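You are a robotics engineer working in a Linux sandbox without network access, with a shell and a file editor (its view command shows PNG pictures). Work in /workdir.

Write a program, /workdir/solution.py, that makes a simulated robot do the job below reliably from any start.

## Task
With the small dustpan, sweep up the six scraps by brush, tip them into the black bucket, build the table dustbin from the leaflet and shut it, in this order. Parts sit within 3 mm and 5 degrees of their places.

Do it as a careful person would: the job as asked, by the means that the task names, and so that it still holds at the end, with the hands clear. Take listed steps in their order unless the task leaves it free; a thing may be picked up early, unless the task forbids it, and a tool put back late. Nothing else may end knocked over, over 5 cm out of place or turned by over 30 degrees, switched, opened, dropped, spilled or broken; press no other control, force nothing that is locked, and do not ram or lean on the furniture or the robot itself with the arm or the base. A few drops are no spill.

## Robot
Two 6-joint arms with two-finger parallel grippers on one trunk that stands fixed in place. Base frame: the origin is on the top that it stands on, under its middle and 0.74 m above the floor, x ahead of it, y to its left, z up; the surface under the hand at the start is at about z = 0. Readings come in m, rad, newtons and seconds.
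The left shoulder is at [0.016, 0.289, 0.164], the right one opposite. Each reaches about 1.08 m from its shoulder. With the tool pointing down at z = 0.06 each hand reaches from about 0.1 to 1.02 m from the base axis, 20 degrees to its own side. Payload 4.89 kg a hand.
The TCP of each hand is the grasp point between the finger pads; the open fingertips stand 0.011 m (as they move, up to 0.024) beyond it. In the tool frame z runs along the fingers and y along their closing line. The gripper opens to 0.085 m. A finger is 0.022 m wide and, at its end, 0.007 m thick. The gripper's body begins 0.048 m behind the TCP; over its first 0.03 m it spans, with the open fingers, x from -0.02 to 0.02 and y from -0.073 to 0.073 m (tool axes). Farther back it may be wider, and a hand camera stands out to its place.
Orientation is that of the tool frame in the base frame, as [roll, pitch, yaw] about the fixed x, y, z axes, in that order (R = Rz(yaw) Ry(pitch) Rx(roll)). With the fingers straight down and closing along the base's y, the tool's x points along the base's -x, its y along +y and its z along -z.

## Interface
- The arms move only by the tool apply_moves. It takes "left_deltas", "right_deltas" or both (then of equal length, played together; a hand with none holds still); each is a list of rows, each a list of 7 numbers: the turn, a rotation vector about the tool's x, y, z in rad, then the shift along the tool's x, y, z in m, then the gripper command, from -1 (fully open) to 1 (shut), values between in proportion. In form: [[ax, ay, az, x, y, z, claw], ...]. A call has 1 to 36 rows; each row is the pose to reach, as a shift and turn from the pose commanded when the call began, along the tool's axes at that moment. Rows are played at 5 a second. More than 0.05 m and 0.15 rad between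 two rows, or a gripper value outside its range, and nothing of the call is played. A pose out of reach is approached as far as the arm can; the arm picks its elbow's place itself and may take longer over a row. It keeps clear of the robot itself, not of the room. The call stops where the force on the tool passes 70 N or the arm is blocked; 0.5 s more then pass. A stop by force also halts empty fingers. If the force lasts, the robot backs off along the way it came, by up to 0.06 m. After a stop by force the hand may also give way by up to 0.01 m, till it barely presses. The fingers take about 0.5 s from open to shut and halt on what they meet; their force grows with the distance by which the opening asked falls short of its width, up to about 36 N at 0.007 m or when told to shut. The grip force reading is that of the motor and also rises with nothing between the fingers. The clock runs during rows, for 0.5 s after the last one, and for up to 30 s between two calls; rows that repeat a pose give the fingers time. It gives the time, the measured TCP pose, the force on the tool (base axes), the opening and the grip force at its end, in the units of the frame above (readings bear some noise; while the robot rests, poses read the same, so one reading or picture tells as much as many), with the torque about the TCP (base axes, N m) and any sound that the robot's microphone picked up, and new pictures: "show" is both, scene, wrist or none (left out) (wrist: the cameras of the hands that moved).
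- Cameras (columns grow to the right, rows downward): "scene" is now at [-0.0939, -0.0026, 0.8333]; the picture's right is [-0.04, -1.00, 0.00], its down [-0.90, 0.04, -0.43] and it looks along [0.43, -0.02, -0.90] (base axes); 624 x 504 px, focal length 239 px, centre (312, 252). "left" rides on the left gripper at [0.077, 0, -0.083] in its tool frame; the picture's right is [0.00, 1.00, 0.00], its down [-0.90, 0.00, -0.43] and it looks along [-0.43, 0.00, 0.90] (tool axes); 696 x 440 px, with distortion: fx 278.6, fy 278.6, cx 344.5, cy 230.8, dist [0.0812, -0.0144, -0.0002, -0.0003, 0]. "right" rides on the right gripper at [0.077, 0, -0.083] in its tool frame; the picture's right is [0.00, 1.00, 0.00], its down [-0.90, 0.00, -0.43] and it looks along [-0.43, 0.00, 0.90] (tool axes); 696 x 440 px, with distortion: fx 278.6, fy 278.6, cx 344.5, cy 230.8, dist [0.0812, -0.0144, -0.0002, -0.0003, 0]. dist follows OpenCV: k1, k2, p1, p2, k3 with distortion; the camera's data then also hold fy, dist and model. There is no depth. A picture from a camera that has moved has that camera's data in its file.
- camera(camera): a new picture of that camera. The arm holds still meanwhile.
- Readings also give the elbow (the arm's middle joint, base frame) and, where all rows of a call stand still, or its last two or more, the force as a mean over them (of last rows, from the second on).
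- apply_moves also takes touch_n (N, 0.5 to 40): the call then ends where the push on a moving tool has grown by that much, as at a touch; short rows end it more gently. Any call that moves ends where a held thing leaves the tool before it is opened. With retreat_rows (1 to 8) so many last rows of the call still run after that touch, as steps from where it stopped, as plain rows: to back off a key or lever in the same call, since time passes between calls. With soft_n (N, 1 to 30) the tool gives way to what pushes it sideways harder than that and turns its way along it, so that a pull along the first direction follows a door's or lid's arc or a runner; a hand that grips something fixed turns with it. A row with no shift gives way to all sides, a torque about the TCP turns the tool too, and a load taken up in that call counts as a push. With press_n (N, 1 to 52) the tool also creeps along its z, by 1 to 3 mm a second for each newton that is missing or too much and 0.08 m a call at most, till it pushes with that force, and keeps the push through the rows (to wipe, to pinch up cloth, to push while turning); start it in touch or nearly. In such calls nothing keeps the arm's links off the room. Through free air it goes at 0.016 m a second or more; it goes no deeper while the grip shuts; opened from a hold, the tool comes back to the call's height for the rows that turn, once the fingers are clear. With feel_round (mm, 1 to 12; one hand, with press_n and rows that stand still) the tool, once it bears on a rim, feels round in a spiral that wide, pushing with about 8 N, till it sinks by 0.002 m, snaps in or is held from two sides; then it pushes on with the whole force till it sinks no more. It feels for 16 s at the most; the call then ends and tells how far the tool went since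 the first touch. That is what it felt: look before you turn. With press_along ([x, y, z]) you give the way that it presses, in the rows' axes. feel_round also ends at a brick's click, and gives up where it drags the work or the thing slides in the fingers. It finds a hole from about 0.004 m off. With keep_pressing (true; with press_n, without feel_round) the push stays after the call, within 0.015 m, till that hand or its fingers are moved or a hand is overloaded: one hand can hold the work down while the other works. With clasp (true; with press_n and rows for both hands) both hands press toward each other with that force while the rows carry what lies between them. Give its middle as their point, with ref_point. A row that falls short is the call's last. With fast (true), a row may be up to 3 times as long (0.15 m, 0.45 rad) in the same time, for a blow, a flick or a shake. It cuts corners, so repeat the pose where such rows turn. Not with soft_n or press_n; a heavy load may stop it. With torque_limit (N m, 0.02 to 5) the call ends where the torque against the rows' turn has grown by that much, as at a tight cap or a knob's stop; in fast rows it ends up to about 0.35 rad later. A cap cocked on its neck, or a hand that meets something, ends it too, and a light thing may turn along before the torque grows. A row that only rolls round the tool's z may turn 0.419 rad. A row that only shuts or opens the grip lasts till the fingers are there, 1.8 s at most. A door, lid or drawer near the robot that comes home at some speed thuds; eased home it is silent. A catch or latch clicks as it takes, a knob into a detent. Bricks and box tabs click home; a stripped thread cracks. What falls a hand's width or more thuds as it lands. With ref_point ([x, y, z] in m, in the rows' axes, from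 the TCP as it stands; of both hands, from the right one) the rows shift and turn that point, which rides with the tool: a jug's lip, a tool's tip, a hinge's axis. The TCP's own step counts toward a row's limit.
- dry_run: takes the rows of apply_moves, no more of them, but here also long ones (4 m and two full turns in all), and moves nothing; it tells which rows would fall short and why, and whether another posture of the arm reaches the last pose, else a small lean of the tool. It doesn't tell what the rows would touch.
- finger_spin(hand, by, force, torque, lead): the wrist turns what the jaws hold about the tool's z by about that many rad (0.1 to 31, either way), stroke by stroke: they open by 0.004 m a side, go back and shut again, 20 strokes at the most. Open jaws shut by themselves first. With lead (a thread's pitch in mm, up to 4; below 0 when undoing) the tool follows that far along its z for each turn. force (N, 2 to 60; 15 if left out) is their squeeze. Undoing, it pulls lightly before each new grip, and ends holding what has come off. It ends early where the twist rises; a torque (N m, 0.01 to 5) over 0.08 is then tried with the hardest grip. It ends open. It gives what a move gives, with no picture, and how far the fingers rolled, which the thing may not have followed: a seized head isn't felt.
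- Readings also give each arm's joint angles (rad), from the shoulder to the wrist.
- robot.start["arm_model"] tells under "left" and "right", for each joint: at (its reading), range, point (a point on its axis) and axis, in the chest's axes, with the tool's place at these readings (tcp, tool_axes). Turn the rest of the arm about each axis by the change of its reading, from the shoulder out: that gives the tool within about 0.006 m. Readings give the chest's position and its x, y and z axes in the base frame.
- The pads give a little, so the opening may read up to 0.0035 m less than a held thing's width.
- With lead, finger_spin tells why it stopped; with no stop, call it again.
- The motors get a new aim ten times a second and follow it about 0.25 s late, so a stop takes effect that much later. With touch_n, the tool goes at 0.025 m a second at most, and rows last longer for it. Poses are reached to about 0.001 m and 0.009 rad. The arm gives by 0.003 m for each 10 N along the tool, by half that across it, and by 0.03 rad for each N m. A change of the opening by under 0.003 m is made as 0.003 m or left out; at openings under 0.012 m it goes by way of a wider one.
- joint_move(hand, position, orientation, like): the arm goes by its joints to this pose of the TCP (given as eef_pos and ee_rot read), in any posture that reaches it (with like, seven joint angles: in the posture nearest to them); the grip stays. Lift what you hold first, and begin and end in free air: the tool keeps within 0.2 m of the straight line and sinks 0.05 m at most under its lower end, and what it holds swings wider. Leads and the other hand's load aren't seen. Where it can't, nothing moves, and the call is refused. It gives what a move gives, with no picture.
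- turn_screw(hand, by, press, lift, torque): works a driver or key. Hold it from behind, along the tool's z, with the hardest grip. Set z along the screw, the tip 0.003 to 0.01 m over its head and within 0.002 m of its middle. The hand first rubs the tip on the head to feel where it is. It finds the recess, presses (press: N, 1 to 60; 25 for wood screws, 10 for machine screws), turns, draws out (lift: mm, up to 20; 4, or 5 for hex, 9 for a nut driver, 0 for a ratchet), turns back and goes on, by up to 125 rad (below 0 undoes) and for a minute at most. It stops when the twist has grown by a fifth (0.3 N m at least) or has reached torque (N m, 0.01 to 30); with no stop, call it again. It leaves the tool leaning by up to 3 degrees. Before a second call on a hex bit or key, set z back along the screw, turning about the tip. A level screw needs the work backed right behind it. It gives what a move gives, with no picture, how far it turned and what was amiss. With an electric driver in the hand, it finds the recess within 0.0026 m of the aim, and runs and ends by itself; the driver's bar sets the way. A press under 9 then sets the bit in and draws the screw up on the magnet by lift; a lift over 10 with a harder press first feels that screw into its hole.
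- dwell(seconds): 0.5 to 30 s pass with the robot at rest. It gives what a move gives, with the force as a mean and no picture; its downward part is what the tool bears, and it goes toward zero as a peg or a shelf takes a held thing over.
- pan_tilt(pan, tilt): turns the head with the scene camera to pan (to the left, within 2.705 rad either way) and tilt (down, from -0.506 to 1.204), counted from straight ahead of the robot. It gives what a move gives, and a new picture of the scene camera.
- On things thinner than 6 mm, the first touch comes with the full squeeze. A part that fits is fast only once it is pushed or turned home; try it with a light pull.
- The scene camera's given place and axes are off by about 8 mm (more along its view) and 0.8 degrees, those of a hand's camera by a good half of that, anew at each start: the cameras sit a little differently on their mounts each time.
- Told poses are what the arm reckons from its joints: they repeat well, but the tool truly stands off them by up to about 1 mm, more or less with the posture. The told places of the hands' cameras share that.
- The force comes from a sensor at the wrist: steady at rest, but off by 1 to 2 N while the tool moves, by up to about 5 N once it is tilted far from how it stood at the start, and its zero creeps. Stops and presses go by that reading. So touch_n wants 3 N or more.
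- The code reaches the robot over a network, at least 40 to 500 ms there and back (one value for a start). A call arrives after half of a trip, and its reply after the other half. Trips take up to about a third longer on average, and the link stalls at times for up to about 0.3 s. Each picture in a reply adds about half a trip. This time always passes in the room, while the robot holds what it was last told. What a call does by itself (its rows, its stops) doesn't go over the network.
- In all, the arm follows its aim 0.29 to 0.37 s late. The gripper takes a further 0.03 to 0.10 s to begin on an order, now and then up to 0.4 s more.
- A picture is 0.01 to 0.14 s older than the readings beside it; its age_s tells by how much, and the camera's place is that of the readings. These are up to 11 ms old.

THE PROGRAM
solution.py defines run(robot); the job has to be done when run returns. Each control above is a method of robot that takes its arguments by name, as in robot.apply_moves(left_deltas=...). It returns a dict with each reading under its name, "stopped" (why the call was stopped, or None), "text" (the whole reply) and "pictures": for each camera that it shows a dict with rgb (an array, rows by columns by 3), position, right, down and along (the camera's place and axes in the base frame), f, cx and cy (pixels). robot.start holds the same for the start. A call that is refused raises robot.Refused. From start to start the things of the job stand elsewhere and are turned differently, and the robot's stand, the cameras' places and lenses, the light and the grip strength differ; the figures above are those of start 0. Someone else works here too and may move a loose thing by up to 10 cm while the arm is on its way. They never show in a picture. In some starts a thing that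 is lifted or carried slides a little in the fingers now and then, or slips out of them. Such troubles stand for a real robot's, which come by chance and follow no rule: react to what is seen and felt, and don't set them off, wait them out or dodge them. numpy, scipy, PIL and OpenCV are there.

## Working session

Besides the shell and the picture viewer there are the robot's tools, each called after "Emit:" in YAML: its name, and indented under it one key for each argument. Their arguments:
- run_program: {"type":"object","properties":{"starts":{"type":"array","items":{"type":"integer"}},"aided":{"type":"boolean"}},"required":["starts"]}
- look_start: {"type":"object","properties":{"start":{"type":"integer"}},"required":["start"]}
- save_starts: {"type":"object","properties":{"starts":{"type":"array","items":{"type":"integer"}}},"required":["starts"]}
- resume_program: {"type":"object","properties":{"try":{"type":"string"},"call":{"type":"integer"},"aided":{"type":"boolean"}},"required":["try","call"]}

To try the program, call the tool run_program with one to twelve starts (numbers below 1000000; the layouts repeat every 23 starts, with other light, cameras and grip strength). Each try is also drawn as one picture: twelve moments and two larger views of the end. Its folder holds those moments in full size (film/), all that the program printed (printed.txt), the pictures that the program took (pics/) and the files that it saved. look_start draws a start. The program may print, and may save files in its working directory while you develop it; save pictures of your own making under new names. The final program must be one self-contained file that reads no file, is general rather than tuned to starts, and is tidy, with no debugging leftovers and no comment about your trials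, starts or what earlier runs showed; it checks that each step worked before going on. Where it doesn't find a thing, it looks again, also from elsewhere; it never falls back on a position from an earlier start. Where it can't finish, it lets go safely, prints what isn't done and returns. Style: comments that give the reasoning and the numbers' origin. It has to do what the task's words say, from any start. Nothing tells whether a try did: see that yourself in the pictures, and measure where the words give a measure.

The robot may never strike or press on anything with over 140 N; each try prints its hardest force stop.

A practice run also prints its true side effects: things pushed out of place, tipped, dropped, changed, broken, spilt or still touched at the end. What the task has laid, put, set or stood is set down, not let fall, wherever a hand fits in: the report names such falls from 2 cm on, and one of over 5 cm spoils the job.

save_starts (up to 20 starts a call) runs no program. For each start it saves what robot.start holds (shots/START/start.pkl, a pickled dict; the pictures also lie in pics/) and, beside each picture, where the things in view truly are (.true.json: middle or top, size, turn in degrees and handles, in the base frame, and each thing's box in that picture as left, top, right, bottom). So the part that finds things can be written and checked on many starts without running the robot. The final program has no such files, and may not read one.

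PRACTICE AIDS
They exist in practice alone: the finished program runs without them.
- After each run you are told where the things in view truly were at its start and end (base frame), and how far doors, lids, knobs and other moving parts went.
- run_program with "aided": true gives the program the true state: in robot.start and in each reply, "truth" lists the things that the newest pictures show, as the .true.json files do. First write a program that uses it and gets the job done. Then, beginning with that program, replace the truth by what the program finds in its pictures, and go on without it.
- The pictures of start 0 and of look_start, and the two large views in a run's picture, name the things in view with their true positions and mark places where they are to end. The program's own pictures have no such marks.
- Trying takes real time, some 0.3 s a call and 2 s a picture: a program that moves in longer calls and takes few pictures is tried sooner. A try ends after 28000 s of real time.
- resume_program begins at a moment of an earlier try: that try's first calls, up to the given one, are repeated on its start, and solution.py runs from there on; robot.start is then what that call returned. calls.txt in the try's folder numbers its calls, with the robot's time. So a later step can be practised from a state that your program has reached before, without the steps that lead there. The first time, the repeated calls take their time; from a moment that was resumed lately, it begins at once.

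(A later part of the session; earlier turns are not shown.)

Emit:
run_program:
  starts: [36,37,38,39,40,41,42,43,44,45,46,47]
  aided: false

```text
start 36: the program ran to its end; ended at 1990 s after 1106 calls; force stops 0; side effects: none; picture: runs/062_start36/film.png
truly, at the start (base frame, m): small dustpan middle [0.101, -0.243, 0.02], turned -71.0 degrees; black bucket middle [0.26, 0.531, 0.057], turned 34.0 degrees; bin plinth middle [0.208, 0.098, 0.011], turned 25.0 degrees; small bag roll middle [0.463, 0.029, 0.013], turned -77.0 degrees; small bag roll middle [0.293, -0.013, 0.013], turned -98.0 degrees; charcoal pod middle [0.375, -0.051, 0.012], turned 22.0 degrees; liner hoop middle [0.388, 0.182, 0.006], turned -128.0 degrees; bin shell middle [0.217, 0.304, 0.069], turned 0.0 degrees; lid collar middle [0.468, 0.459, 0.018], turned -162.0 degrees; brush comb middle [0.441, -0.083, 0.011], turned -45.0 degrees; brush hook middle [0.297, -0.202, 0.012], turned 13.0 degrees; label clip middle [0.393, -0.146, 0.009], turned 32.0 degrees; table bin lid middle [0.49, 0.392, 0.085], turned to 96.0 degrees (shut 0.0, open 96.0); leaflet middle [0.622, 0.121, 0.133], turned -88.0 degrees; hand brush middle [0.435, -0.192, 0.042], turned -10.0 degrees; bristles middle [0.436, -0.184, 0.015], turned to -0.0 degrees (shut -45.0, open 45.0)
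truly, at the end (base frame, m): small dustpan middle [0.096, -0.246, 0.02], turned -70.0 degrees; bin plinth middle [0.243, 0.075, 0.011], turned -71.0 degrees; bin shell middle [0.243, 0.075, 0.081], turned -71.0 degrees; lid collar middle [0.231, 0.071, 0.158], turned -70.0 degrees; brush comb middle [0.274, -0.011, 0.156], turned -70.0 degrees; brush hook middle [0.212, 0.162, 0.157], turned -70.0 degrees; label clip middle [0.17, 0.049, 0.156], turned -70.0 degrees; table bin lid middle [0.243, 0.075, 0.171], turned to 0.2 degrees (shut 0.0, open 96.0); leaflet middle [0.622, 0.121, 0.133], turned -88.0 degrees; hand brush middle [0.437, -0.192, 0.042], turned -10.0 degrees; bristles middle [0.435, -0.201, 0.015], turned to 0.0 degrees (shut -45.0, open 45.0); bristles middle [0.438, -0.184, 0.015], turned to -0.0 degrees (shut -45.0, open 45.0)
truly, parts that move: table bin lid turns from 0 (shut) to 96 (open) degrees: 96 at the start, -0 to 96 on the way, 0.2 at the end; bristles turns from -45 (shut) to 45 (open) degrees: -0 at the start, -0 to -0 on the way, 0 at the end; bristles turns from -45 (shut) to 45 (open) degrees: -0 at the start, -0.2 to -0 on the way, -0.1 at the end; bristles turns from -45 (shut) to 45 (open) degrees: -0 at the start, -0 to -0 on the way, -0 at the end; bristles turns from -45 (shut) to 45 (open) degrees: -0.3 at the start, -0.3 to -0.1 on the way, -0.1 at the end; bristles turns from -45 (shut) to 45 (open) degrees: -0.2 at the start, -0.2 to -0.1 on the way, -0.1 at the end; bristles turns from -45 (shut) to 45 (open) degrees: -0.2 at the start, -0.2 to -0.1 on the way, -0.1 at the end; bristles turns from -45 (shut) to 45 (open) degrees: -0.1 at the start, -0.1 to -0 on the way, -0 at the end

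start 37: the program ran to its end; ended at 2665 s after 1331 calls; force stops 0; side effects: none; picture: runs/062_start37/film.png
truly, at the start (base frame, m): small dustpan middle [0.217, -0.376, 0.02], turned 30.0 degrees; black bucket middle [0.264, 0.378, 0.057], turned 74.0 degrees; bin plinth middle [0.176, -0.037, 0.011], turned 170.0 degrees; small bag roll middle [0.428, -0.009, 0.013], turned 153.0 degrees; small bag roll middle [0.176, -0.166, 0.013], turned 13.0 degrees; charcoal pod middle [0.352, 0.01, 0.012], turned -120.0 degrees; liner hoop middle [0.395, 0.136, 0.006], turned -167.0 degrees; bin shell middle [0.186, 0.144, 0.069], turned -70.0 degrees; lid collar middle [0.505, 0.417, 0.018], turned -156.0 degrees; brush comb middle [0.423, -0.084, 0.011], turned 176.0 degrees; brush hook middle [0.35, -0.344, 0.012], turned 42.0 degrees; label clip middle [0.437, -0.241, 0.009], turned 3.0 degrees; leaflet middle [0.614, 0.018, 0.133], turned -90.0 degrees; hand brush middle [0.435, -0.292, 0.042], turned -10.0 degrees; table bin lid middle [0.533, 0.353, 0.085], turned to 96.0 degrees (shut 0.0, open 96.0)
truly, at the end (base frame, m): small dustpan middle [0.234, -0.373, 0.02], turned 19.0 degrees; black bucket middle [0.3, 0.001, 0.103], turned -89.0 degrees; bin plinth middle [0.3, 0.001, 0.011], turned 91.0 degrees; bin shell middle [0.3, 0.001, 0.081], turned -90.0 degrees; lid collar middle [0.288, 0.001, 0.158], turned -90.0 degrees; brush comb middle [0.301, -0.09, 0.156], turned -90.0 degrees; brush hook middle [0.3, 0.094, 0.157], turned -90.0 degrees; label clip middle [0.223, 0.001, 0.156], turned -90.0 degrees; hand brush middle [0.435, -0.293, 0.042], turned 170.0 degrees; table bin lid middle [0.301, 0.001, 0.171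], turned to 0.2 degrees (shut 0.0, open 96.0); bristles middle [0.434, -0.301, 0.015], turned to -0.0 degrees (shut -45.0, open 45.0); bristles middle [0.437, -0.284, 0.015], turned to 0.0 degrees (shut -45.0, open 45.0); leaflet middle [0.614, 0.018, 0.133], turned -90.0 degrees
truly, parts that move: table bin lid turns from 0 (shut) to 96 (open) degrees: 96 at the start, -0 to 96 on the way, 0.2 at the end; bristles turns from -45 (shut) to 45 (open) degrees: -0 at the start, -0.1 to 0.2 on the way, 0 at the end; bristles turns from -45 (shut) to 45 (open) degrees: -0 at the start, -0 to 0.2 on the way, 0.2 at the end; bristles turns from -45 (shut) to 45 (open) degrees: -0 at the start, -0 to 0.1 on the way, 0.1 at the end; bristles turns from -45 (shut) to 45 (open) degrees: -0.1 at the start, -0.1 to -0.1 on the way, -0.1 at the end; bristles turns from -45 (shut) to 45 (open) degrees: -0.1 at the start, -0.1 to -0 on the way, -0 at the end; bristles turns from -45 (shut) to 45 (open) degrees: -0 at the start, -0 to -0 on the way, -0 at the end; bristles turns from -45 (shut) to 45 (open) degrees: -0 at the start, -0 to -0 on the way, -0 at the end

start 38: the program ran to its end; ended at 2112 s after 1142 calls; force stops 0; side effects: none; picture: runs/062_start38/film.png
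truly, at the start (base frame, m): small dustpan middle [0.307, -0.394, 0.02], turned 21.0 degrees; bin plinth middle [0.284, 0.008, 0.011], turned -88.0 degrees; small bag roll middle [0.396, 0.019, 0.013], turned -56.0 degrees; small bag roll middle [0.412, -0.088, 0.013], turned 116.0 degrees; charcoal pod middle [0.122, 0.052, 0.012], turned 39.0 degrees; liner hoop middle [0.368, 0.233, 0.006], turned -5.0 degrees; bin shell middle [0.286, 0.144, 0.075], turned 61.0 degrees; lid collar middle [0.552, 0.449, 0.018], turned -103.0 degrees; brush comb middle [0.455, -0.151, 0.011], turned -68.0 degrees; brush hook middle [0.353, -0.2, 0.012], turned 138.0 degrees; label clip middle [0.102, -0.052, 0.009], turned -43.0 degrees; table bin lid middle [0.62, 0.433, 0.085], turned to 96.0 degrees (shut 0.0, open 96.0); hand brush middle [0.435, -0.242, 0.042], turned -10.0 degrees; bristles middle [0.436, -0.234, 0.015], turned to -0.0 degrees (shut -45.0, open 45.0); leaflet middle [0.622, 0.081, 0.133], turned -92.0 degrees
truly, at the end (base frame, m): small dustpan middle [0.322, -0.386, 0.02], turned 10.0 degrees; black bucket middle [0.301, 0.001, 0.103], turned 91.0 degrees; bin plinth middle [0.301, 0.001, 0.011], turned -90.0 degrees; bin shell middle [0.301, 0.001, 0.081], turned 91.0 degrees; lid collar middle [0.288, 0.001, 0.158], turned -90.0 degrees; brush comb middle [0.301, -0.09, 0.156], turned -90.0 degrees; brush hook middle [0.3, 0.094, 0.157], turned -90.0 degrees; label clip middle [0.223, 0.001, 0.156], turned -90.0 degrees; table bin lid middle [0.301, 0.001, 0.171], turned to 0.2 degrees (shut 0.0, open 96.0); hand brush middle [0.437, -0.242, 0.042], turned -10.0 degrees; leaflet middle [0.622, 0.081, 0.133], turned -92.0 degrees; bristles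 middle [0.436, -0.251, 0.015], turned to -0.0 degrees (shut -45.0, open 45.0); bristles middle [0.439, -0.234, 0.015], turned to 0.0 degrees (shut -45.0, open 45.0)
truly, parts that move: table bin lid turns from 0 (shut) to 96 (open) degrees: 96 at the start, -0 to 96 on the way, 0.2 at the end; bristles turns from -45 (shut) to 45 (open) degrees: -0 at the start, -0 to -0 on the way, 0 at the end; bristles turns from -45 (shut) to 45 (open) degrees: -0 at the start, -0 to -0 on the way, -0 at the end; bristles turns from -45 (shut) to 45 (open) degrees: -0 at the start, -0 to -0 on the way, -0 at the end; bristles turns from -45 (shut) to 45 (open) degrees: 0 at the start, 0 to 0 on the way, 0 at the end; bristles turns from -45 (shut) to 45 (open) degrees: -0.1 at the start, -0.2 to 0.1 on the way, 0.1 at the end; bristles turns from -45 (shut) to 45 (open) degrees: 0 at the start, 0 to 0 on the way, 0 at the end; bristles turns from -45 (shut) to 45 (open) degrees: -0 at the start, -0 to -0 on the way, -0 at the end

start 39: the program ran to its end; ended at 2905 s after 1423 calls; force stops 0; side effects: none; picture: runs/062_start39/film.png
truly, at the start (base frame, m): small dustpan middle [0.296, -0.53, 0.02], turned 83.0 degrees; black bucket middle [0.194, 0.294, 0.057], turned -175.0 degrees; bin plinth middle [0.181, -0.103, 0.011], turned -91.0 degrees; small bag roll middle [0.397, -0.105, 0.013], turned -78.0 degrees; small bag roll middle [0.342, 0.016, 0.013], turned -171.0 degrees; charcoal pod middle [0.469, -0.245, 0.012], turned 140.0 degrees; liner hoop middle [0.434, 0.044, 0.006], turned -90.0 degrees; bin shell middle [0.158, 0.087, 0.069], turned 126.0 degrees; lid collar middle [0.493, 0.286, 0.018], turned -93.0 degrees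; brush comb middle [0.292, -0.163, 0.011], turned -38.0 degrees; brush hook middle [0.342, -0.384, 0.012], turned 3.0 degrees; label clip middle [0.391, -0.175, 0.009], turned -140.0 degrees; hand brush middle [0.435, -0.392, 0.042], turned -10.0 degrees; bristles middle [0.436, -0.384, 0.015], turned to -0.0 degrees (shut -45.0, open 45.0); leaflet middle [0.614, -0.082, 0.133], turned -90.0 degrees; table bin lid middle [0.563, 0.282, 0.085], turned to 96.0 degrees (shut 0.0, open 96.0)
truly, at the end (base frame, m): small dustpan middle [0.295, -0.531, 0.02], turned 83.0 degrees; black bucket middle [0.262, -0.062, 0.103], turned 90.0 degrees; bin plinth middle [0.262, -0.062, 0.011], turned 89.0 degrees; bin shell middle [0.262, -0.062, 0.081], turned 89.0 degrees; lid collar middle [0.249, -0.062, 0.158], turned -91.0 degrees; brush comb middle [0.26, -0.154, 0.156], turned -91.0 degrees; brush hook middle [0.263, 0.03, 0.157], turned -91.0 degrees; label clip middle [0.184, -0.061, 0.156], turned -91.0 degrees; hand brush middle [0.436, -0.392, 0.042], turned 1.0 degrees; bristles middle [0.436, -0.384, 0.015], turned to -0.0 degrees (shut -45.0, open 45.0); table bin lid middle [0.262, -0.062, 0.171], turned to 0.2 degrees (shut 0.0, open 96.0)
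truly, parts that move: bristles turns from -45 (shut) to 45 (open) degrees: -0 at the start, -0 to 0.1 on the way, -0 at the end; table bin lid turns from 0 (shut) to 96 (open) degrees: 96 at the start, -0 to 96 on the way, 0.2 at the end; bristles turns from -45 (shut) to 45 (open) degrees: -0 at the start, -0 to -0 on the way, -0 at the end; bristles turns from -45 (shut) to 45 (open) degrees: -0 at the start, -0 to -0 on the way, -0 at the end; bristles turns from -45 (shut) to 45 (open) degrees: 0.1 at the start, 0.1 to 0.1 on the way, 0.1 at the end; bristles turns from -45 (shut) to 45 (open) degrees: 0.1 at the start, 0 to 0.1 on the way, 0 at the end; bristles turns from -45 (shut) to 45 (open) degrees: -0 at the start, -0 to -0 on the way, -0 at the end; bristles turns from -45 (shut) to 45 (open) degrees: -0 at the start, -0 to -0 on the way, -0 at the end

start 40: the program ran to its end; ended at 3032 s after 1234 calls; force stops 0; side effects: none; picture: runs/062_start40/film.png
truly, at the start (base frame, m): small dustpan middle [0.191, -0.244, 0.02], turned -92.0 degrees; black bucket middle [0.309, 0.504, 0.057], turned -98.0 degrees; bin plinth middle [0.159, 0.069, 0.011], turned 72.0 degrees; small bag roll middle [0.567, -0.152, 0.013], turned 3.0 degrees; small bag roll middle [0.428, -0.049, 0.013], turned -155.0 degrees; charcoal pod middle [0.456, 0.025, 0.012], turned -125.0 degrees; liner hoop middle [0.432, 0.227, 0.006], turned -105.0 degrees; bin shell middle [0.222, 0.31, 0.069], turned -57.0 degrees; lid collar middle [0.483, 0.457, 0.018], turned 180.0 degrees; brush comb middle [0.42, 0.342, 0.011], turned 108.0 degrees; brush hook middle [0.352, -0.189, 0.012], turned -156.0 degrees; label clip middle [0.345, -0.295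, 0.009], turned 163.0 degrees; table bin lid middle [0.483, 0.387, 0.085], turned to 96.0 degrees (shut 0.0, open 96.0); hand brush middle [0.435, -0.192, 0.042], turned -10.0 degrees; bristles middle [0.436, -0.184, 0.015], turned to -0.0 degrees (shut -45.0, open 45.0); leaflet middle [0.614, 0.118, 0.133], turned -90.0 degrees
truly, at the end (base frame, m): small dustpan middle [0.19, -0.245, 0.02], turned -92.0 degrees; bin plinth middle [0.16, 0.069, 0.011], turned 73.0 degrees; bin shell middle [0.16, 0.069, 0.081], turned -107.0 degrees; lid collar middle [0.147, 0.073, 0.158], turned -107.0 degrees; brush comb middle [0.133, -0.018, 0.156], turned -107.0 degrees; brush hook middle [0.186, 0.158, 0.157], turned -107.0 degrees; label clip middle [0.085, 0.092, 0.156], turned -107.0 degrees; leaflet middle [0.614, 0.118, 0.133], turned -90.0 degrees; hand brush middle [0.436, -0.193, 0.042], turned -10.0 degrees; table bin lid middle [0.16, 0.069, 0.171], turned to 0.2 degrees (shut 0.0, open 96.0); bristles middle [0.435, -0.201, 0.015], turned to -0.0 degrees (shut -45.0, open 45.0); bristles middle [0.438, -0.185, 0.015], turned to -0.0 degrees (shut -45.0, open 45.0)
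truly, parts that move: table bin lid turns from 0 (shut) to 96 (open) degrees: 96 at the start, -0 to 96 on the way, 0.2 at the end; bristles turns from -45 (shut) to 45 (open) degrees: -0 at the start, -0.2 to 0.1 on the way, -0 at the end; bristles turns from -45 (shut) to 45 (open) degrees: -0 at the start, -0.5 to -0 on the way, -0.5 at the end; bristles turns from -45 (shut) to 45 (open) degrees: -0 at the start, -0 to -0 on the way, -0 at the end; bristles turns from -45 (shut) to 45 (open) degrees: -0.3 at the start, -0.3 to -0.3 on the way, -0.3 at the end; bristles turns from -45 (shut) to 45 (open) degrees: -0.3 at the start, -0.3 to -0.3 on the way, -0.3 at the end; bristles turns from -45 (shut) to 45 (open) degrees: -0.2 at the start, -0.2 to 0 on the way, 0 at the end; bristles turns from -45 (shut) to 45 (open) degrees: -0.3 at the start, -0.3 to 0 on the way, 0 at the end

start 41: the program ran to its end; ended at 3406 s after 1781 calls; force stops 0; side effects: none; picture: runs/062_start41/film.png
truly, at the start (base frame, m): small dustpan middle [0.216, -0.377, 0.02], turned -179.0 degrees; black bucket middle [0.265, 0.426, 0.057], turned 47.0 degrees; bin plinth middle [0.273, 0.018, 0.011], turned -91.0 degrees; small bag roll middle [0.384, -0.142, 0.013], turned 133.0 degrees; small bag roll middle [0.372, -0.061, 0.013], turned -15.0 degrees; charcoal pod middle [0.311, 0.117, 0.012], turned -103.0 degrees; liner hoop middle [0.423, 0.199, 0.006], turned -19.0 degrees; bin shell middle [0.221, 0.204, 0.069], turned -175.0 degrees; lid collar middle [0.522, 0.491, 0.018], turned 168.0 degrees; brush comb middle [0.459, -0.154, 0.011], turned -110.0 degrees; brush hook middle [0.434, -0.064, 0.012], turned -5.0 degrees; label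 clip middle [0.11, -0.048, 0.009], turned 58.0 degrees; leaflet middle [0.614, 0.03, 0.133], turned -90.0 degrees; hand brush middle [0.435, -0.242, 0.042], turned -10.0 degrees; table bin lid middle [0.507, 0.423, 0.085], turned to 96.0 degrees (shut 0.0, open 96.0); bristles middle [0.436, -0.234, 0.015], turned to -0.0 degrees (shut -45.0, open 45.0)
truly, at the end (base frame, m): small dustpan middle [0.233, -0.376, 0.02], turned -167.0 degrees; black bucket middle [0.273, 0.018, 0.103], turned -93.0 degrees; bin plinth middle [0.274, 0.017, 0.011], turned -92.0 degrees; liner hoop middle [0.273, 0.018, 0.156], turned 88.0 degrees; bin shell middle [0.274, 0.017, 0.081], turned -92.0 degrees; lid collar middle [0.261, 0.018, 0.158], turned -92.0 degrees; brush comb middle [0.27, -0.074, 0.156], turned -92.0 degrees; brush hook middle [0.277, 0.109, 0.157], turned -92.0 degrees; label clip middle [0.196, 0.02, 0.156], turned -92.0 degrees; table bin lid middle [0.274, 0.017, 0.171], turned to 0.2 degrees (shut 0.0, open 96.0); hand brush middle [0.435, -0.242, 0.042], turned -10.0 degrees; bristles middle [0.434, -0.25, 0.015], turned to 0.0 degrees (shut -45.0, open 45.0); leaflet middle [0.614, 0.03, 0.133], turned -90.0 degrees; milk sweet wrapper middle [0.305, 0.0, 0.053], turned 94.0 degrees
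truly, parts that move: table bin lid turns from 0 (shut) to 96 (open) degrees: 96 at the start, -0 to 96 on the way, 0.2 at the end; bristles turns from -45 (shut) to 45 (open) degrees: -0 at the start, -0.3 to 0.4 on the way, 0 at the end; bristles turns from -45 (shut) to 45 (open) degrees: -0 at the start, -0 to 0.1 on the way, 0.1 at the end; bristles turns from -45 (shut) to 45 (open) degrees: -0 at the start, -0 to 0.2 on the way, 0.2 at the end; bristles turns from -45 (shut) to 45 (open) degrees: 0.1 at the start, 0.1 to 0.1 on the way, 0.1 at the end; bristles turns from -45 (shut) to 45 (open) degrees: 0.2 at the start, 0.2 to 0.2 on the way, 0.2 at the end; bristles turns from -45 (shut) to 45 (open) degrees: 0 at the start, 0 to 0 on the way, 0 at the end; bristles turns from -45 (shut) to 45 (open) degrees: 0.1 at the start, 0.1 to 0.1 on the way, 0.1 at the end

start 42: the program ran to its end; ended at 2072 s after 1063 calls; force stops 0; side effects: none; picture: runs/062_start42/film.png
truly, at the start (base frame, m): small dustpan middle [0.275, -0.367, 0.02], turned -180.0 degrees; black bucket middle [0.272, 0.344, 0.057], turned 51.0 degrees; bin plinth middle [0.149, -0.033, 0.011], turned 159.0 degrees; small bag roll middle [0.165, -0.237, 0.013], turned -75.0 degrees; small bag roll middle [0.285, -0.029, 0.013], turned -100.0 degrees; charcoal pod middle [0.385, -0.083, 0.012], turned 170.0 degrees; liner hoop middle [0.337, 0.118, 0.006], turned 12.0 degrees; bin shell middle [0.104, 0.148, 0.069], turned -150.0 degrees; lid collar middle [0.48, 0.391, 0.018], turned 112.0 degrees; brush comb middle [0.415, -0.33, 0.011], turned 59.0 degrees; brush hook middle [0.446, -0.198, 0.012], turned -20.0 degrees; label clip middle [0.054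, -0.235, 0.009], turned 128.0 degrees; leaflet middle [0.603, -0.016, 0.133], turned -85.0 degrees; hand brush middle [0.435, -0.292, 0.042], turned -10.0 degrees; bristles middle [0.436, -0.284, 0.015], turned to -0.0 degrees (shut -45.0, open 45.0); table bin lid middle [0.415, 0.365, 0.085], turned to 96.0 degrees (shut 0.0, open 96.0)
truly, at the end (base frame, m): small dustpan middle [0.293, -0.364, 0.02], turned -169.0 degrees; black bucket middle [0.381, -0.04, 0.103], turned -90.0 degrees; bin plinth middle [0.381, -0.04, 0.011], turned 90.0 degrees; bin shell middle [0.381, -0.04, 0.081], turned 90.0 degrees; lid collar middle [0.369, -0.04, 0.158], turned -90.0 degrees; brush comb middle [0.408, -0.315, 0.011], turned 86.0 degrees; brush hook middle [0.508, -0.216, 0.018], turned 146.0 degrees; label clip middle [0.054, -0.235, 0.009], turned 128.0 degrees; table bin lid middle [0.439, -0.04, 0.225], turned to 96.0 degrees (shut 0.0, open 96.0); hand brush middle [0.503, -0.301, 0.042], turned -101.0 degrees; bristles middle [0.495, -0.299, 0.015], turned to 0.5 degrees (shut -45.0, open 45.0); bristles middle [0.511, -0.302, 0.015], turned to -0.2 degrees (shut -45.0, open 45.0); paper crumb middle [0.416, -0.016, 0.058], turned 1.0 degrees; leaflet middle [0.603, -0.016, 0.133], turned -85.0 degrees; milk sweet wrapper middle [0.403, -0.037, 0.057], turned 53.0 degrees
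truly, parts that move: bristles turns from -45 (shut) to 45 (open) degrees: -0 at the start, -0.5 to 0.5 on the way, 0.5 at the end; table bin lid turns from 0 (shut) to 96 (open) degrees: 96 at the start, 96 to 96 on the way, 96 at the end; bristles turns from -45 (shut) to 45 (open) degrees: -0 at the start, -0 to -0 on the way, -0 at the end; bristles turns from -45 (shut) to 45 (open) degrees: -0 at the start, -0 to -0 on the way, -0 at the end; bristles turns from -45 (shut) to 45 (open) degrees: 0.2 at the start, 0.1 to 0.3 on the way, 0.1 at the end; bristles turns from -45 (shut) to 45 (open) degrees: -0.1 at the start, -0.5 to 1.1 on the way, -0.5 at the end; bristles turns from -45 (shut) to 45 (open) degrees: -0.7 at the start, -1.9 to 0.1 on the way, 0.1 at the end; bristles turns from -45 (shut) to 45 (open) degrees: -0.2 at the start, -0.2 to -0 on the way, -0 at the end
Stopped: no hand can get at the hook

start 43: the program ran to its end; ended at 3363 s after 1628 calls; force stops 0; side effects: none; picture: runs/062_start43/film.png
truly, at the start (base frame, m): small dustpan middle [0.368, -0.563, 0.02], turned 105.0 degrees; black bucket middle [0.233, 0.25, 0.057], turned 173.0 degrees; bin plinth middle [0.22, -0.13, 0.011], turned 111.0 degrees; small bag roll middle [0.355, -0.097, 0.013], turned 117.0 degrees; small bag roll middle [0.23, -0.002, 0.013], turned 61.0 degrees; charcoal pod middle [0.314, -0.013, 0.012], turned 131.0 degrees; liner hoop middle [0.445, 0.068, 0.006], turned -88.0 degrees; bin shell middle [0.214, 0.117, 0.069], turned -2.0 degrees; lid collar middle [0.491, 0.302, 0.018], turned 41.0 degrees; brush comb middle [0.459, -0.166, 0.011], turned -168.0 degrees; brush hook middle [0.321, -0.403, 0.012],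 turned 84.0 degrees; label clip middle [0.473, -0.344, 0.009], turned -171.0 degrees; leaflet middle [0.614, -0.082, 0.133], turned -90.0 degrees; hand brush middle [0.435, -0.392, 0.042], turned -10.0 degrees; bristles middle [0.434, -0.4, 0.015], turned to -0.0 degrees (shut -45.0, open 45.0); bristles middle [0.436, -0.384, 0.015], turned to -0.0 degrees (shut -45.0, open 45.0)
truly, at the end (base frame, m): small dustpan middle [0.368, -0.563, 0.02], turned 105.0 degrees; black bucket middle [0.243, -0.1, 0.103], turned -90.0 degrees; bin plinth middle [0.243, -0.1, 0.011], turned 89.0 degrees; bin shell middle [0.243, -0.1, 0.081], turned -91.0 degrees; lid collar middle [0.23, -0.1, 0.158], turned -91.0 degrees; brush comb middle [0.242, -0.191, 0.156], turned -91.0 degrees; brush hook middle [0.244, -0.007, 0.157], turned -91.0 degrees; label clip middle [0.165, -0.099, 0.156], turned -91.0 degrees; hand brush middle [0.435, -0.392, 0.042], turned -10.0 degrees; bristles middle [0.437, -0.383, 0.015], turned to -0.0 degrees (shut -45.0, open 45.0); table bin lid middle [0.243, -0.1, 0.171], turned to 0.2 degrees (shut 0.0, open 96.0)
truly, parts that move: bristles turns from -45 (shut) to 45 (open) degrees: -0 at the start, -0 to -0 on the way, 0 at the end; bristles turns from -45 (shut) to 45 (open) degrees: -0 at the start, -0 to -0 on the way, -0 at the end; table bin lid turns from 0 (shut) to 96 (open) degrees: 96 at the start, -0 to 96 on the way, 0.2 at the end; bristles turns from -45 (shut) to 45 (open) degrees: -0 at the start, -0.1 to 0.1 on the way, -0 at the end; bristles turns from -45 (shut) to 45 (open) degrees: -0 at the start, -0 to -0 on the way, -0 at the end

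start 44: the program ran to its end; ended at 6010 s after 2544 calls; force stops 0; side effects: none; picture: runs/062_start44/film.png
truly, at the start (base frame, m): small dustpan middle [0.235, -0.444, 0.02], turned 155.0 degrees; black bucket middle [0.3, 0.421, 0.057], turned -83.0 degrees; bin plinth middle [0.243, -0.04, 0.011], turned -93.0 degrees; small bag roll middle [0.391, 0.003, 0.013], turned -67.0 degrees; small bag roll middle [0.25, -0.28, 0.013], turned 15.0 degrees; charcoal pod middle [0.416, -0.13, 0.012], turned -4.0 degrees; liner hoop middle [0.416, 0.119, 0.006], turned -95.0 degrees; bin shell middle [0.261, 0.192, 0.069], turned 169.0 degrees; lid collar middle [0.464, 0.405, 0.018], turned 78.0 degrees; brush comb middle [0.444, -0.079, 0.011], turned -180.0 degrees; brush hook middle [0.386, -0.353, 0.012], turned 138.0 degrees; label clip middle [0.483, -0.385, 0.009], turned 4.0 degrees; leaflet middle [0.616, 0.047, 0.133], turned -92.0 degrees; hand brush middle [0.435, -0.292, 0.042], turned -10.0 degrees; bristles middle [0.436, -0.284, 0.015], turned to -0.0 degrees (shut -45.0, open 45.0); table bin lid middle [0.395, 0.419, 0.085], turned to 96.0 degrees (shut 0.0, open 96.0)
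truly, at the end (base frame, m): small dustpan middle [0.235, -0.442, 0.02], turned 154.0 degrees; black bucket middle [0.305, -0.177, 0.057], turned 50.0 degrees; bin plinth middle [0.249, 0.001, 0.011], turned 48.0 degrees; small bag roll middle [0.391, 0.003, 0.013], turned -67.0 degrees; small bag roll middle [0.12, -0.191, 0.013], turned 16.0 degrees; charcoal pod middle [0.416, -0.13, 0.012], turned -4.0 degrees; liner hoop middle [0.416, 0.119, 0.006], turned -95.0 degrees; bin shell middle [0.261, 0.192, 0.069], turned 169.0 degrees; lid collar middle [0.464, 0.405, 0.018], turned 78.0 degrees; brush comb middle [0.444, -0.079, 0.011], turned -180.0 degrees; brush hook middle [0.386, -0.353, 0.012], turned 138.0 degrees; label clip middle [0.483, -0.385, 0.009], turned 4.0 degrees; table bin lid middle [0.395, 0.419, 0.085], turned to 96.0 degrees (shut 0.0, open 96.0); hand brush middle [0.434, -0.291, 0.042], turned -10.0 degrees; bristles middle [0.433, -0.3, 0.015], turned to 0.0 degrees (shut -45.0, open 45.0); leaflet middle [0.616, 0.047, 0.133], turned -92.0 degrees
truly, parts that move: bristles turns from -45 (shut) to 45 (open) degrees: -0 at the start, -0.3 to 0.3 on the way, 0 at the end; table bin lid turns from 0 (shut) to 96 (open) degrees: 96 at the start, 96 to 96 on the way, 96 at the end; bristles turns from -45 (shut) to 45 (open) degrees: -0 at the start, -0 to -0 on the way, -0 at the end; bristles turns from -45 (shut) to 45 (open) degrees: -0 at the start, -0 to 0.2 on the way, 0 at the end; bristles turns from -45 (shut) to 45 (open) degrees: 0.1 at the start, -0.3 to 0.1 on the way, -0.1 at the end; bristles turns from -45 (shut) to 45 (open) degrees: 0.1 at the start, 0 to 0.1 on the way, 0 at the end; bristles turns from -45 (shut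) to 45 (open) degrees: 0.2 at the start, 0.1 to 0.2 on the way, 0.1 at the end; bristles turns from -45 (shut) to 45 (open) degrees: 0 at the start, 0 to 0 on the way, 0 at the end
Stopped: TIME CAP

start 45: the program ran to its end; ended at 2150 s after 1167 calls; force stops 0; side effects: none; picture: runs/062_start45/film.png
truly, at the start (base frame, m): small dustpan middle [0.045, -0.233, 0.02], turned 79.0 degrees; black bucket middle [0.254, 0.48, 0.057], turned 176.0 degrees; bin plinth middle [0.275, 0.089, 0.011], turned -88.0 degrees; small bag roll middle [0.13, 0.14, 0.013], turned -91.0 degrees; small bag roll middle [0.319, -0.2, 0.013], turned 23.0 degrees; charcoal pod middle [0.462, -0.092, 0.012], turned 68.0 degrees; liner hoop middle [0.405, 0.235, 0.006], turned -177.0 degrees; bin shell middle [0.216, 0.318, 0.069], turned 29.0 degrees; lid collar middle [0.545, 0.474, 0.018], turned -135.0 degrees; brush comb middle [0.413, 0.111, 0.011], turned -137.0 degrees; brush hook middle [0.211, -0.209, 0.012], turned 93.0 degrees; label clip middle [0.171, 0.057, 0.009], turned 70.0 degrees; hand brush middle [0.435, -0.192, 0.042], turned -10.0 degrees; bristles middle [0.434, -0.2, 0.015], turned to -0.0 degrees (shut -45.0, open 45.0); bristles middle [0.436, -0.184, 0.015], turned to -0.0 degrees (shut -45.0, open 45.0); table bin lid middle [0.595, 0.425, 0.085], turned to 96.0 degrees (shut 0.0, open 96.0)
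truly, at the end (base frame, m): small dustpan middle [0.042, -0.233, 0.02], turned 78.0 degrees; bin plinth middle [0.276, 0.089, 0.011], turned -87.0 degrees; bin shell middle [0.276, 0.089, 0.081], turned -87.0 degrees; lid collar middle [0.263, 0.089, 0.158], turned -88.0 degrees; brush comb middle [0.28, -0.002, 0.156], turned -88.0 degrees; brush hook middle [0.272, 0.182, 0.157], turned -88.0 degrees; label clip middle [0.198, 0.086, 0.156], turned -88.0 degrees; table bin lid middle [0.276, 0.089, 0.171], turned to 0.2 degrees (shut 0.0, open 96.0); leaflet middle [0.618, 0.109, 0.133], turned -88.0 degrees; hand brush middle [0.436, -0.193, 0.042], turned -10.0 degrees; bristles middle [0.435, -0.202, 0.015], turned to -0.0 degrees (shut -45.0, open 45.0); bristles middle [0.437, -0.185, 0.015], turned to 0.0 degrees (shut -45.0, open 45.0)
truly, parts that move: bristles turns from -45 (shut) to 45 (open) degrees: -0 at the start, -0 to 0.3 on the way, 0.3 at the end; bristles turns from -45 (shut) to 45 (open) degrees: -0 at the start, -0 to 0.3 on the way, 0.3 at the end; table bin lid turns from 0 (shut) to 96 (open) degrees: 96 at the start, -0 to 96 on the way, 0.2 at the end; bristles turns from -45 (shut) to 45 (open) degrees: -0 at the start, -0 to -0 on the way, -0 at the end; bristles turns from -45 (shut) to 45 (open) degrees: 0.3 at the start, 0.1 to 0.3 on the way, 0.1 at the end; bristles turns from -45 (shut) to 45 (open) degrees: 0.3 at the start, 0.1 to 0.3 on the way, 0.1 at the end; bristles turns from -45 (shut) to 45 (open) degrees: 0.1 at the start, 0.1 to 0.1 on the way, 0.1 at the end; bristles turns from -45 (shut) to 45 (open) degrees: 0.1 at the start, 0.1 to 0.1 on the way, 0.1 at the end

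start 46: the program ran to its end; ended at 2378 s after 1213 calls; force stops 0; side effects: none; picture: runs/062_start46/film.png
truly, at the start (base frame, m): small dustpan middle [0.252, -0.421, 0.02], turned 37.0 degrees; black bucket middle [0.264, 0.343, 0.057], turned -178.0 degrees; bin plinth middle [0.195, -0.018, 0.011], turned -175.0 degrees; small bag roll middle [0.338, 0.001, 0.013], turned -141.0 degrees; small bag roll middle [0.451, -0.056, 0.013], turned 103.0 degrees; charcoal pod middle [0.357, 0.184, 0.012], turned 12.0 degrees; liner hoop middle [0.444, 0.058, 0.006], turned -84.0 degrees; bin shell middle [0.145, 0.156, 0.069], turned 50.0 degrees; lid collar middle [0.502, 0.404, 0.018], turned 39.0 degrees; brush comb middle [0.453, -0.117, 0.011], turned 1.0 degrees; brush hook middle [0.458, -0.225, 0.012], turned 180.0 degrees; label clip middle [0.443, -0.381, 0.009], turned -169.0 degrees; leaflet middle [0.625, 0.005, 0.133], turned -91.0 degrees; hand brush middle [0.435, -0.292, 0.042], turned -10.0 degrees; bristles middle [0.436, -0.284, 0.015], turned to -0.0 degrees (shut -45.0, open 45.0); table bin lid middle [0.457, 0.458, 0.085], turned to 96.0 degrees (shut 0.0, open 96.0)
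truly, at the end (base frame, m): small dustpan middle [0.331, -0.395, 0.02], turned 22.0 degrees; bin plinth middle [0.241, 0.022, 0.011], turned 71.0 degrees; bin shell middle [0.241, 0.022, 0.081], turned -109.0 degrees; lid collar middle [0.229, 0.026, 0.158], turned -109.0 degrees; brush comb middle [0.212, -0.064, 0.156], turned -109.0 degrees; brush hook middle [0.271, 0.11, 0.157], turned -109.0 degrees; label clip middle [0.168, 0.047, 0.156], turned -109.0 degrees; hand brush middle [0.434, -0.293, 0.042], turned -10.0 degrees; bristles middle [0.433, -0.301, 0.015], turned to 0.0 degrees (shut -45.0, open 45.0); bristles middle [0.436, -0.284, 0.015], turned to -0.0 degrees (shut -45.0, open 45.0); table bin lid middle [0.241, 0.022, 0.171], turned to 0.2 degrees (shut 0.0, open 96.0); leaflet middle [0.625, 0.005, 0.133], turned -91.0 degrees
truly, parts that move: bristles turns from -45 (shut) to 45 (open) degrees: -0 at the start, -0.2 to 0.1 on the way, -0 at the end; table bin lid turns from 0 (shut) to 96 (open) degrees: 96 at the start, -0 to 96 on the way, 0.2 at the end; bristles turns from -45 (shut) to 45 (open) degrees: -0 at the start, -0 to -0 on the way, 0 at the end; bristles turns from -45 (shut) to 45 (open) degrees: -0 at the start, -0.1 to -0 on the way, -0 at the end; bristles turns from -45 (shut) to 45 (open) degrees: -0.3 at the start, -0.3 to 0.1 on the way, 0 at the end; bristles turns from -45 (shut) to 45 (open) degrees: -0.2 at the start, -0.2 to 0 on the way, 0 at the end; bristles turns from -45 (shut) to 45 (open) degrees: -0 at the start, -0 to -0 on the way, -0 at the end; bristles turns from -45 (shut) to 45 (open) degrees: -0.2 at the start, -0.2 to -0.2 on the way, -0.2 at the end

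start 47: the program ran to its end; ended at 3522 s after 1862 calls; force stops 0; side effects: none; picture: runs/062_start47/film.png
truly, at the start (base frame, m): small dustpan middle [0.251, -0.41, 0.02], turned -141.0 degrees; black bucket middle [0.232, 0.412, 0.057], turned -2.0 degrees; bin plinth middle [0.305, 0.031, 0.011], turned 102.0 degrees; small bag roll middle [0.42, -0.019, 0.013], turned 123.0 degrees; small bag roll middle [0.109, -0.07, 0.013], turned -85.0 degrees; liner hoop middle [0.367, 0.279, 0.006], turned -84.0 degrees; bin shell middle [0.257, 0.175, 0.069], turned 156.0 degrees; lid collar middle [0.426, 0.459, 0.018], turned -164.0 degrees; brush comb middle [0.368, 0.144, 0.008], turned -56.0 degrees; brush hook middle [0.454, -0.143, 0.012], turned -46.0 degrees; label clip middle [0.462, -0.337, 0.009], turned -35.0 degrees; table bin lid middle [0.445, 0.392, 0.085], turned to 96.0 degrees (shut 0.0, open 96.0); hand brush middle [0.435, -0.242, 0.042], turned -10.0 degrees; leaflet middle [0.609, 0.049, 0.133], turned -90.0 degrees; bristles middle [0.436, -0.234, 0.015], turned to -0.0 degrees (shut -45.0, open 45.0); paper crumb middle [0.252, -0.19, 0.007], turned -121.0 degrees
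truly, at the end (base frame, m): small dustpan middle [0.334, -0.397, 0.02], turned -137.0 degrees; bin plinth middle [0.302, -0.005, 0.011], turned 89.0 degrees; bin shell middle [0.302, -0.005, 0.081], turned -90.0 degrees; lid collar middle [0.29, -0.005, 0.158], turned -91.0 degrees; brush comb middle [0.301, -0.097, 0.156], turned -91.0 degrees; brush hook middle [0.303, 0.087, 0.157], turned -90.0 degrees; label clip middle [0.225, -0.004, 0.156], turned -91.0 degrees; hand brush middle [0.438, -0.243, 0.042], turned -10.0 degrees; table bin lid middle [0.303, -0.005, 0.171], turned to 0.2 degrees (shut 0.0, open 96.0); bristles middle [0.436, -0.251, 0.015], turned to -0.0 degrees (shut -45.0, open 45.0); leaflet middle [0.609, 0.049, 0.133], turned -90.0 degrees
truly, parts that move: table bin lid turns from 0 (shut) to 96 (open) degrees: 96 at the start, -0 to 96 on the way, 0.2 at the end; bristles turns from -45 (shut) to 45 (open) degrees: -0 at the start, -0.2 to -0 on the way, -0 at the end; bristles turns from -45 (shut) to 45 (open) degrees: -0 at the start, -0 to -0 on the way, -0 at the end; bristles turns from -45 (shut) to 45 (open) degrees: -0 at the start, -0 to 0.1 on the way, 0.1 at the end; bristles turns from -45 (shut) to 45 (open) degrees: 0.1 at the start, 0.1 to 0.1 on the way, 0.1 at the end; bristles turns from -45 (shut) to 45 (open) degrees: 0.1 at the start, 0.1 to 0.1 on the way, 0.1 at the end; bristles turns from -45 (shut) to 45 (open) degrees: 0.2 at the start, 0.2 to 0.2 on the way, 0.2 at the end; bristles turns from -45 (shut) to 45 (open) degrees: 0.1 at the start, 0.1 to 0.1 on the way, 0.1 at the end
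```

```bash
cd /workdir; cat dev/sum.sh; dev/sum.sh 062 14 | cut -c1-200
```

```text
#!/bin/bash
# sum.sh RUN : troubles of each start
for d in $(ls -d /workdir/runs/$1_start* | sort -t t -k3 -n); do echo "== $(basename $d) $(tail -1 $d/calls.txt | cut -c1-30)"; grep -E "PRINT| drag " $d/log.txt | sed 's/^\[ *\([0-9]*\) *[0-9]*\] */\1 /; s/PRINT //; s/Trouble: //; s/; the commanded.*//; s/stopped in row [0-9]* ([a-z ]*)//' | cut -c1-120 | uniq | head -${2:-14}; done
== 062_start36 1106 1989.8 s apply_moves
949 the right hand : the arm was blocked (forearm on something outside)
== 062_start37 1331 2664.6 s apply_moves
272 the right hand : the held thing left the tool
== 062_start38 1142 2111.9 s apply_moves
724 the fingers met something on their way to the hoop.
== 062_start39 1423 2905.1 s apply_moves
119 the right hand : the held thing left the tool
254 the brush has slid down in the fingers.
547 the right hand : the held thing left the tool
648 the comb is not where it was.
1062 the right hand : the held thing left the tool
1119 the left hand : the held thing left the tool
== 062_start40 1234 3031.9 s apply_moves
256 the fingers met something on their way to the pan.
425 the fingers met something on their way to the bucket.
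1014 the fingers met something on their way to the label.
1105 the right hand finds no way to [0.08 0.1  0.21].
== 062_start41 1781 3405.8 s apply_moves
105 the right hand : the held thing left the tool
253 the brush has slid down in the fingers.
317 the brush has slid down in the fingers.
418 the brush has slid down in the fingers.
962 the fingers met something on their way to the hoop.
1266 the right hand : the held thing left the tool
1361 the right hand : the held thing left the tool
1500 the label does not go down into its place.
1609 the label does not go down into its place.
1614 the left hand : the held thing left the tool
== 062_start42 1063 2071.7 s apply_moves
85 the right hand : the held thing left the tool
112 the fingers met something on their way to the brush.
409 the right hand : the held thing left the tool
676 the left hand : the held thing left the tool
886 the left hand : the held thing left the tool
1026 the right hand : the held thing left the tool
1057 drag hook
1057 no hand can get at the hook.
1057 drag hook
1057 no hand can get at the hook.
1057 drag hook
1057 no hand can get at the hook.
1057 drag hook
1057 no hand can get at the hook.
== 062_start43 1628 3363.0 s apply_moves
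144 the hook does not go down into its place.
229 the hook is not seen in the fingers as it was gripped.
318 the hook is not seen in the fingers as it was gripped.
393 the hook is not where it was.
461 the hook is not where it was.
529 the hook is not where it was.
560 the right hand : the held thing left the tool
853 the right hand finds no way to [0.25 0.38 0.18].
1012 the right hand : the held thing left the tool
== 062_start44 2544 6009.3 s apply_moves
86 the right hand : the held thing left the tool
251 the brush has slid down in the fingers.
353 the brush has slid down in the fingers.
455 the brush has slid down in the fingers.
651 the bucket is not where it was.
1209 the right hand : the held thing left the tool
1346 the plinth is nowhere to be seen.
1459 the plinth is nowhere to be seen.
1591 the plinth is nowhere to be seen.
1712 the plinth is nowhere to be seen.
1846 the plinth is nowhere to be seen.
1977 the plinth is nowhere to be seen.
2091 the plinth is nowhere to be seen.
2217 the plinth is nowhere to be seen.
== 062_start45 1167 2149.5 s apply_moves
228 the brush has slid down in the fingers.
645 the right hand : the held thing left the tool
== 062_start46 1213 2378.4 s apply_moves
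83 the fingers did not close as they should on the pan.
173 the right hand : the held thing left the tool
394 the left hand : the held thing left the tool
1038 the right hand : the held thing left the tool
1068 no hand can take the label as it is needed.
== 062_start47 1862 3522.5 s apply_moves
143 the pan is not where it was.
652 the left hand : the held thing left the tool
683 drag pod
721 drag pod
781 the pod is not seen in the fingers as it was gripped.
1281 the left hand : the held thing left the tool
1541 the right hand : the held thing left the tool
1584 the right hand : the held thing left the tool
```

```bash
cd /workdir; cat dev/r.sh; . dev/r.sh; RUN=062 r 44 1185 1346 170 | head -60
```

```text
r () { W=${4:-150} ./lg ${RUN:-$(ls runs | tail -1 | cut -c1-3)}_start$1 | awk -F'[][ ]+' -v a=$2 -v b=$3 '$2>=a && $2<=b' | grep -v "RAISE\|\] lose\|\] find" | sed 's/^\[ *\([0-9]*\) *[0-9]*\]/\1/' | uniq; echo; }
1195 ==== 2 lay the plinth (real 3059s)
1195 site (260.0 0.0 0.0 y-90 t0.0) []
1195 bring plinth
1195 close_on plinth <right w49 c0.38 at[ 0. 0. 35.] lean0>
1200 fu plinth pic216 0.61/543 d[ 0.7 -0.6 0. ] 0.1deg (410.6 -491.1 -0.0 y177 t0.0) 
1204 fu plinth pic217 0.64/387 d[ 0.6 -0.2 -0.3] 0.1deg (410.9 -491.2 -0.3 y177 t0.2) 
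1206 hold plinth pic218 0.92/375 0.92/375 d[ 0.1 -0.4 0.3] r[ 0. 0. -0.] (411.1 -491.1 23.8 y177 t0.3) 
1206 put right to(260.0 0.0 0.0 y-90 t0.0)
1209 STOPPED stopped in row 20 (right hand): the held thing left the tool; the commanded pose is now the measured one
1209 PRINT Trouble: the right hand stopped in row 20 (right hand): the held thing left the tool; the commanded pose is now the measured one.
1225 locate plinth 0.2 (242.3 -10.0 -0.0 y-43 t0.0) 
1225 fallen plinth pic 222 0.26 (249.1 1.0 6.7 y48 t5.9) 12s
1225 scan
1257 locate plinth 0.19 (21.4 289.6 0.0 y-108 t0.0) 
1257 fallen plinth pic 230 0.22 (250.7 2.2 5.3 y-132 t0.4) 21s
1268 DRY right hand would fall short: row 27, 28, 29, 30, 31, 32, 33, 34, 35, 36 (row 27: the arm would meet the other arm; short by 0.025 m and 0.017 rad; another
1290 locate plinth 0.18 (-2.5 317.3 -0.0 y-27 t0.0) 
1290 fallen plinth pic 234 0.25 (234.7 186.5 22.5 y79 t22.3) 10s
1290 scan
1296 TEXT ["right hand out of reach, approached as far as the arm can: row 11 (row 11: the arm would meet the robot's body; short by 0.003 m and 0.07 rad)"] left (
1329 locate plinth 0.2 (237.4 -6.7 0.0 y-42 t0.0) 
1329 fallen plinth pic 242 0.34 (441.1 403.1 9.9 y81 t8.2) 18s
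1346 locate plinth 0.12 (631.4 584.0 0.0 y89 t0.0) 
1346 fallen plinth pic 246 0.14 (377.4 145.5 24.9 y-14 t19.4) 10s
1346 PRINT Trouble: the plinth is nowhere to be seen.
```

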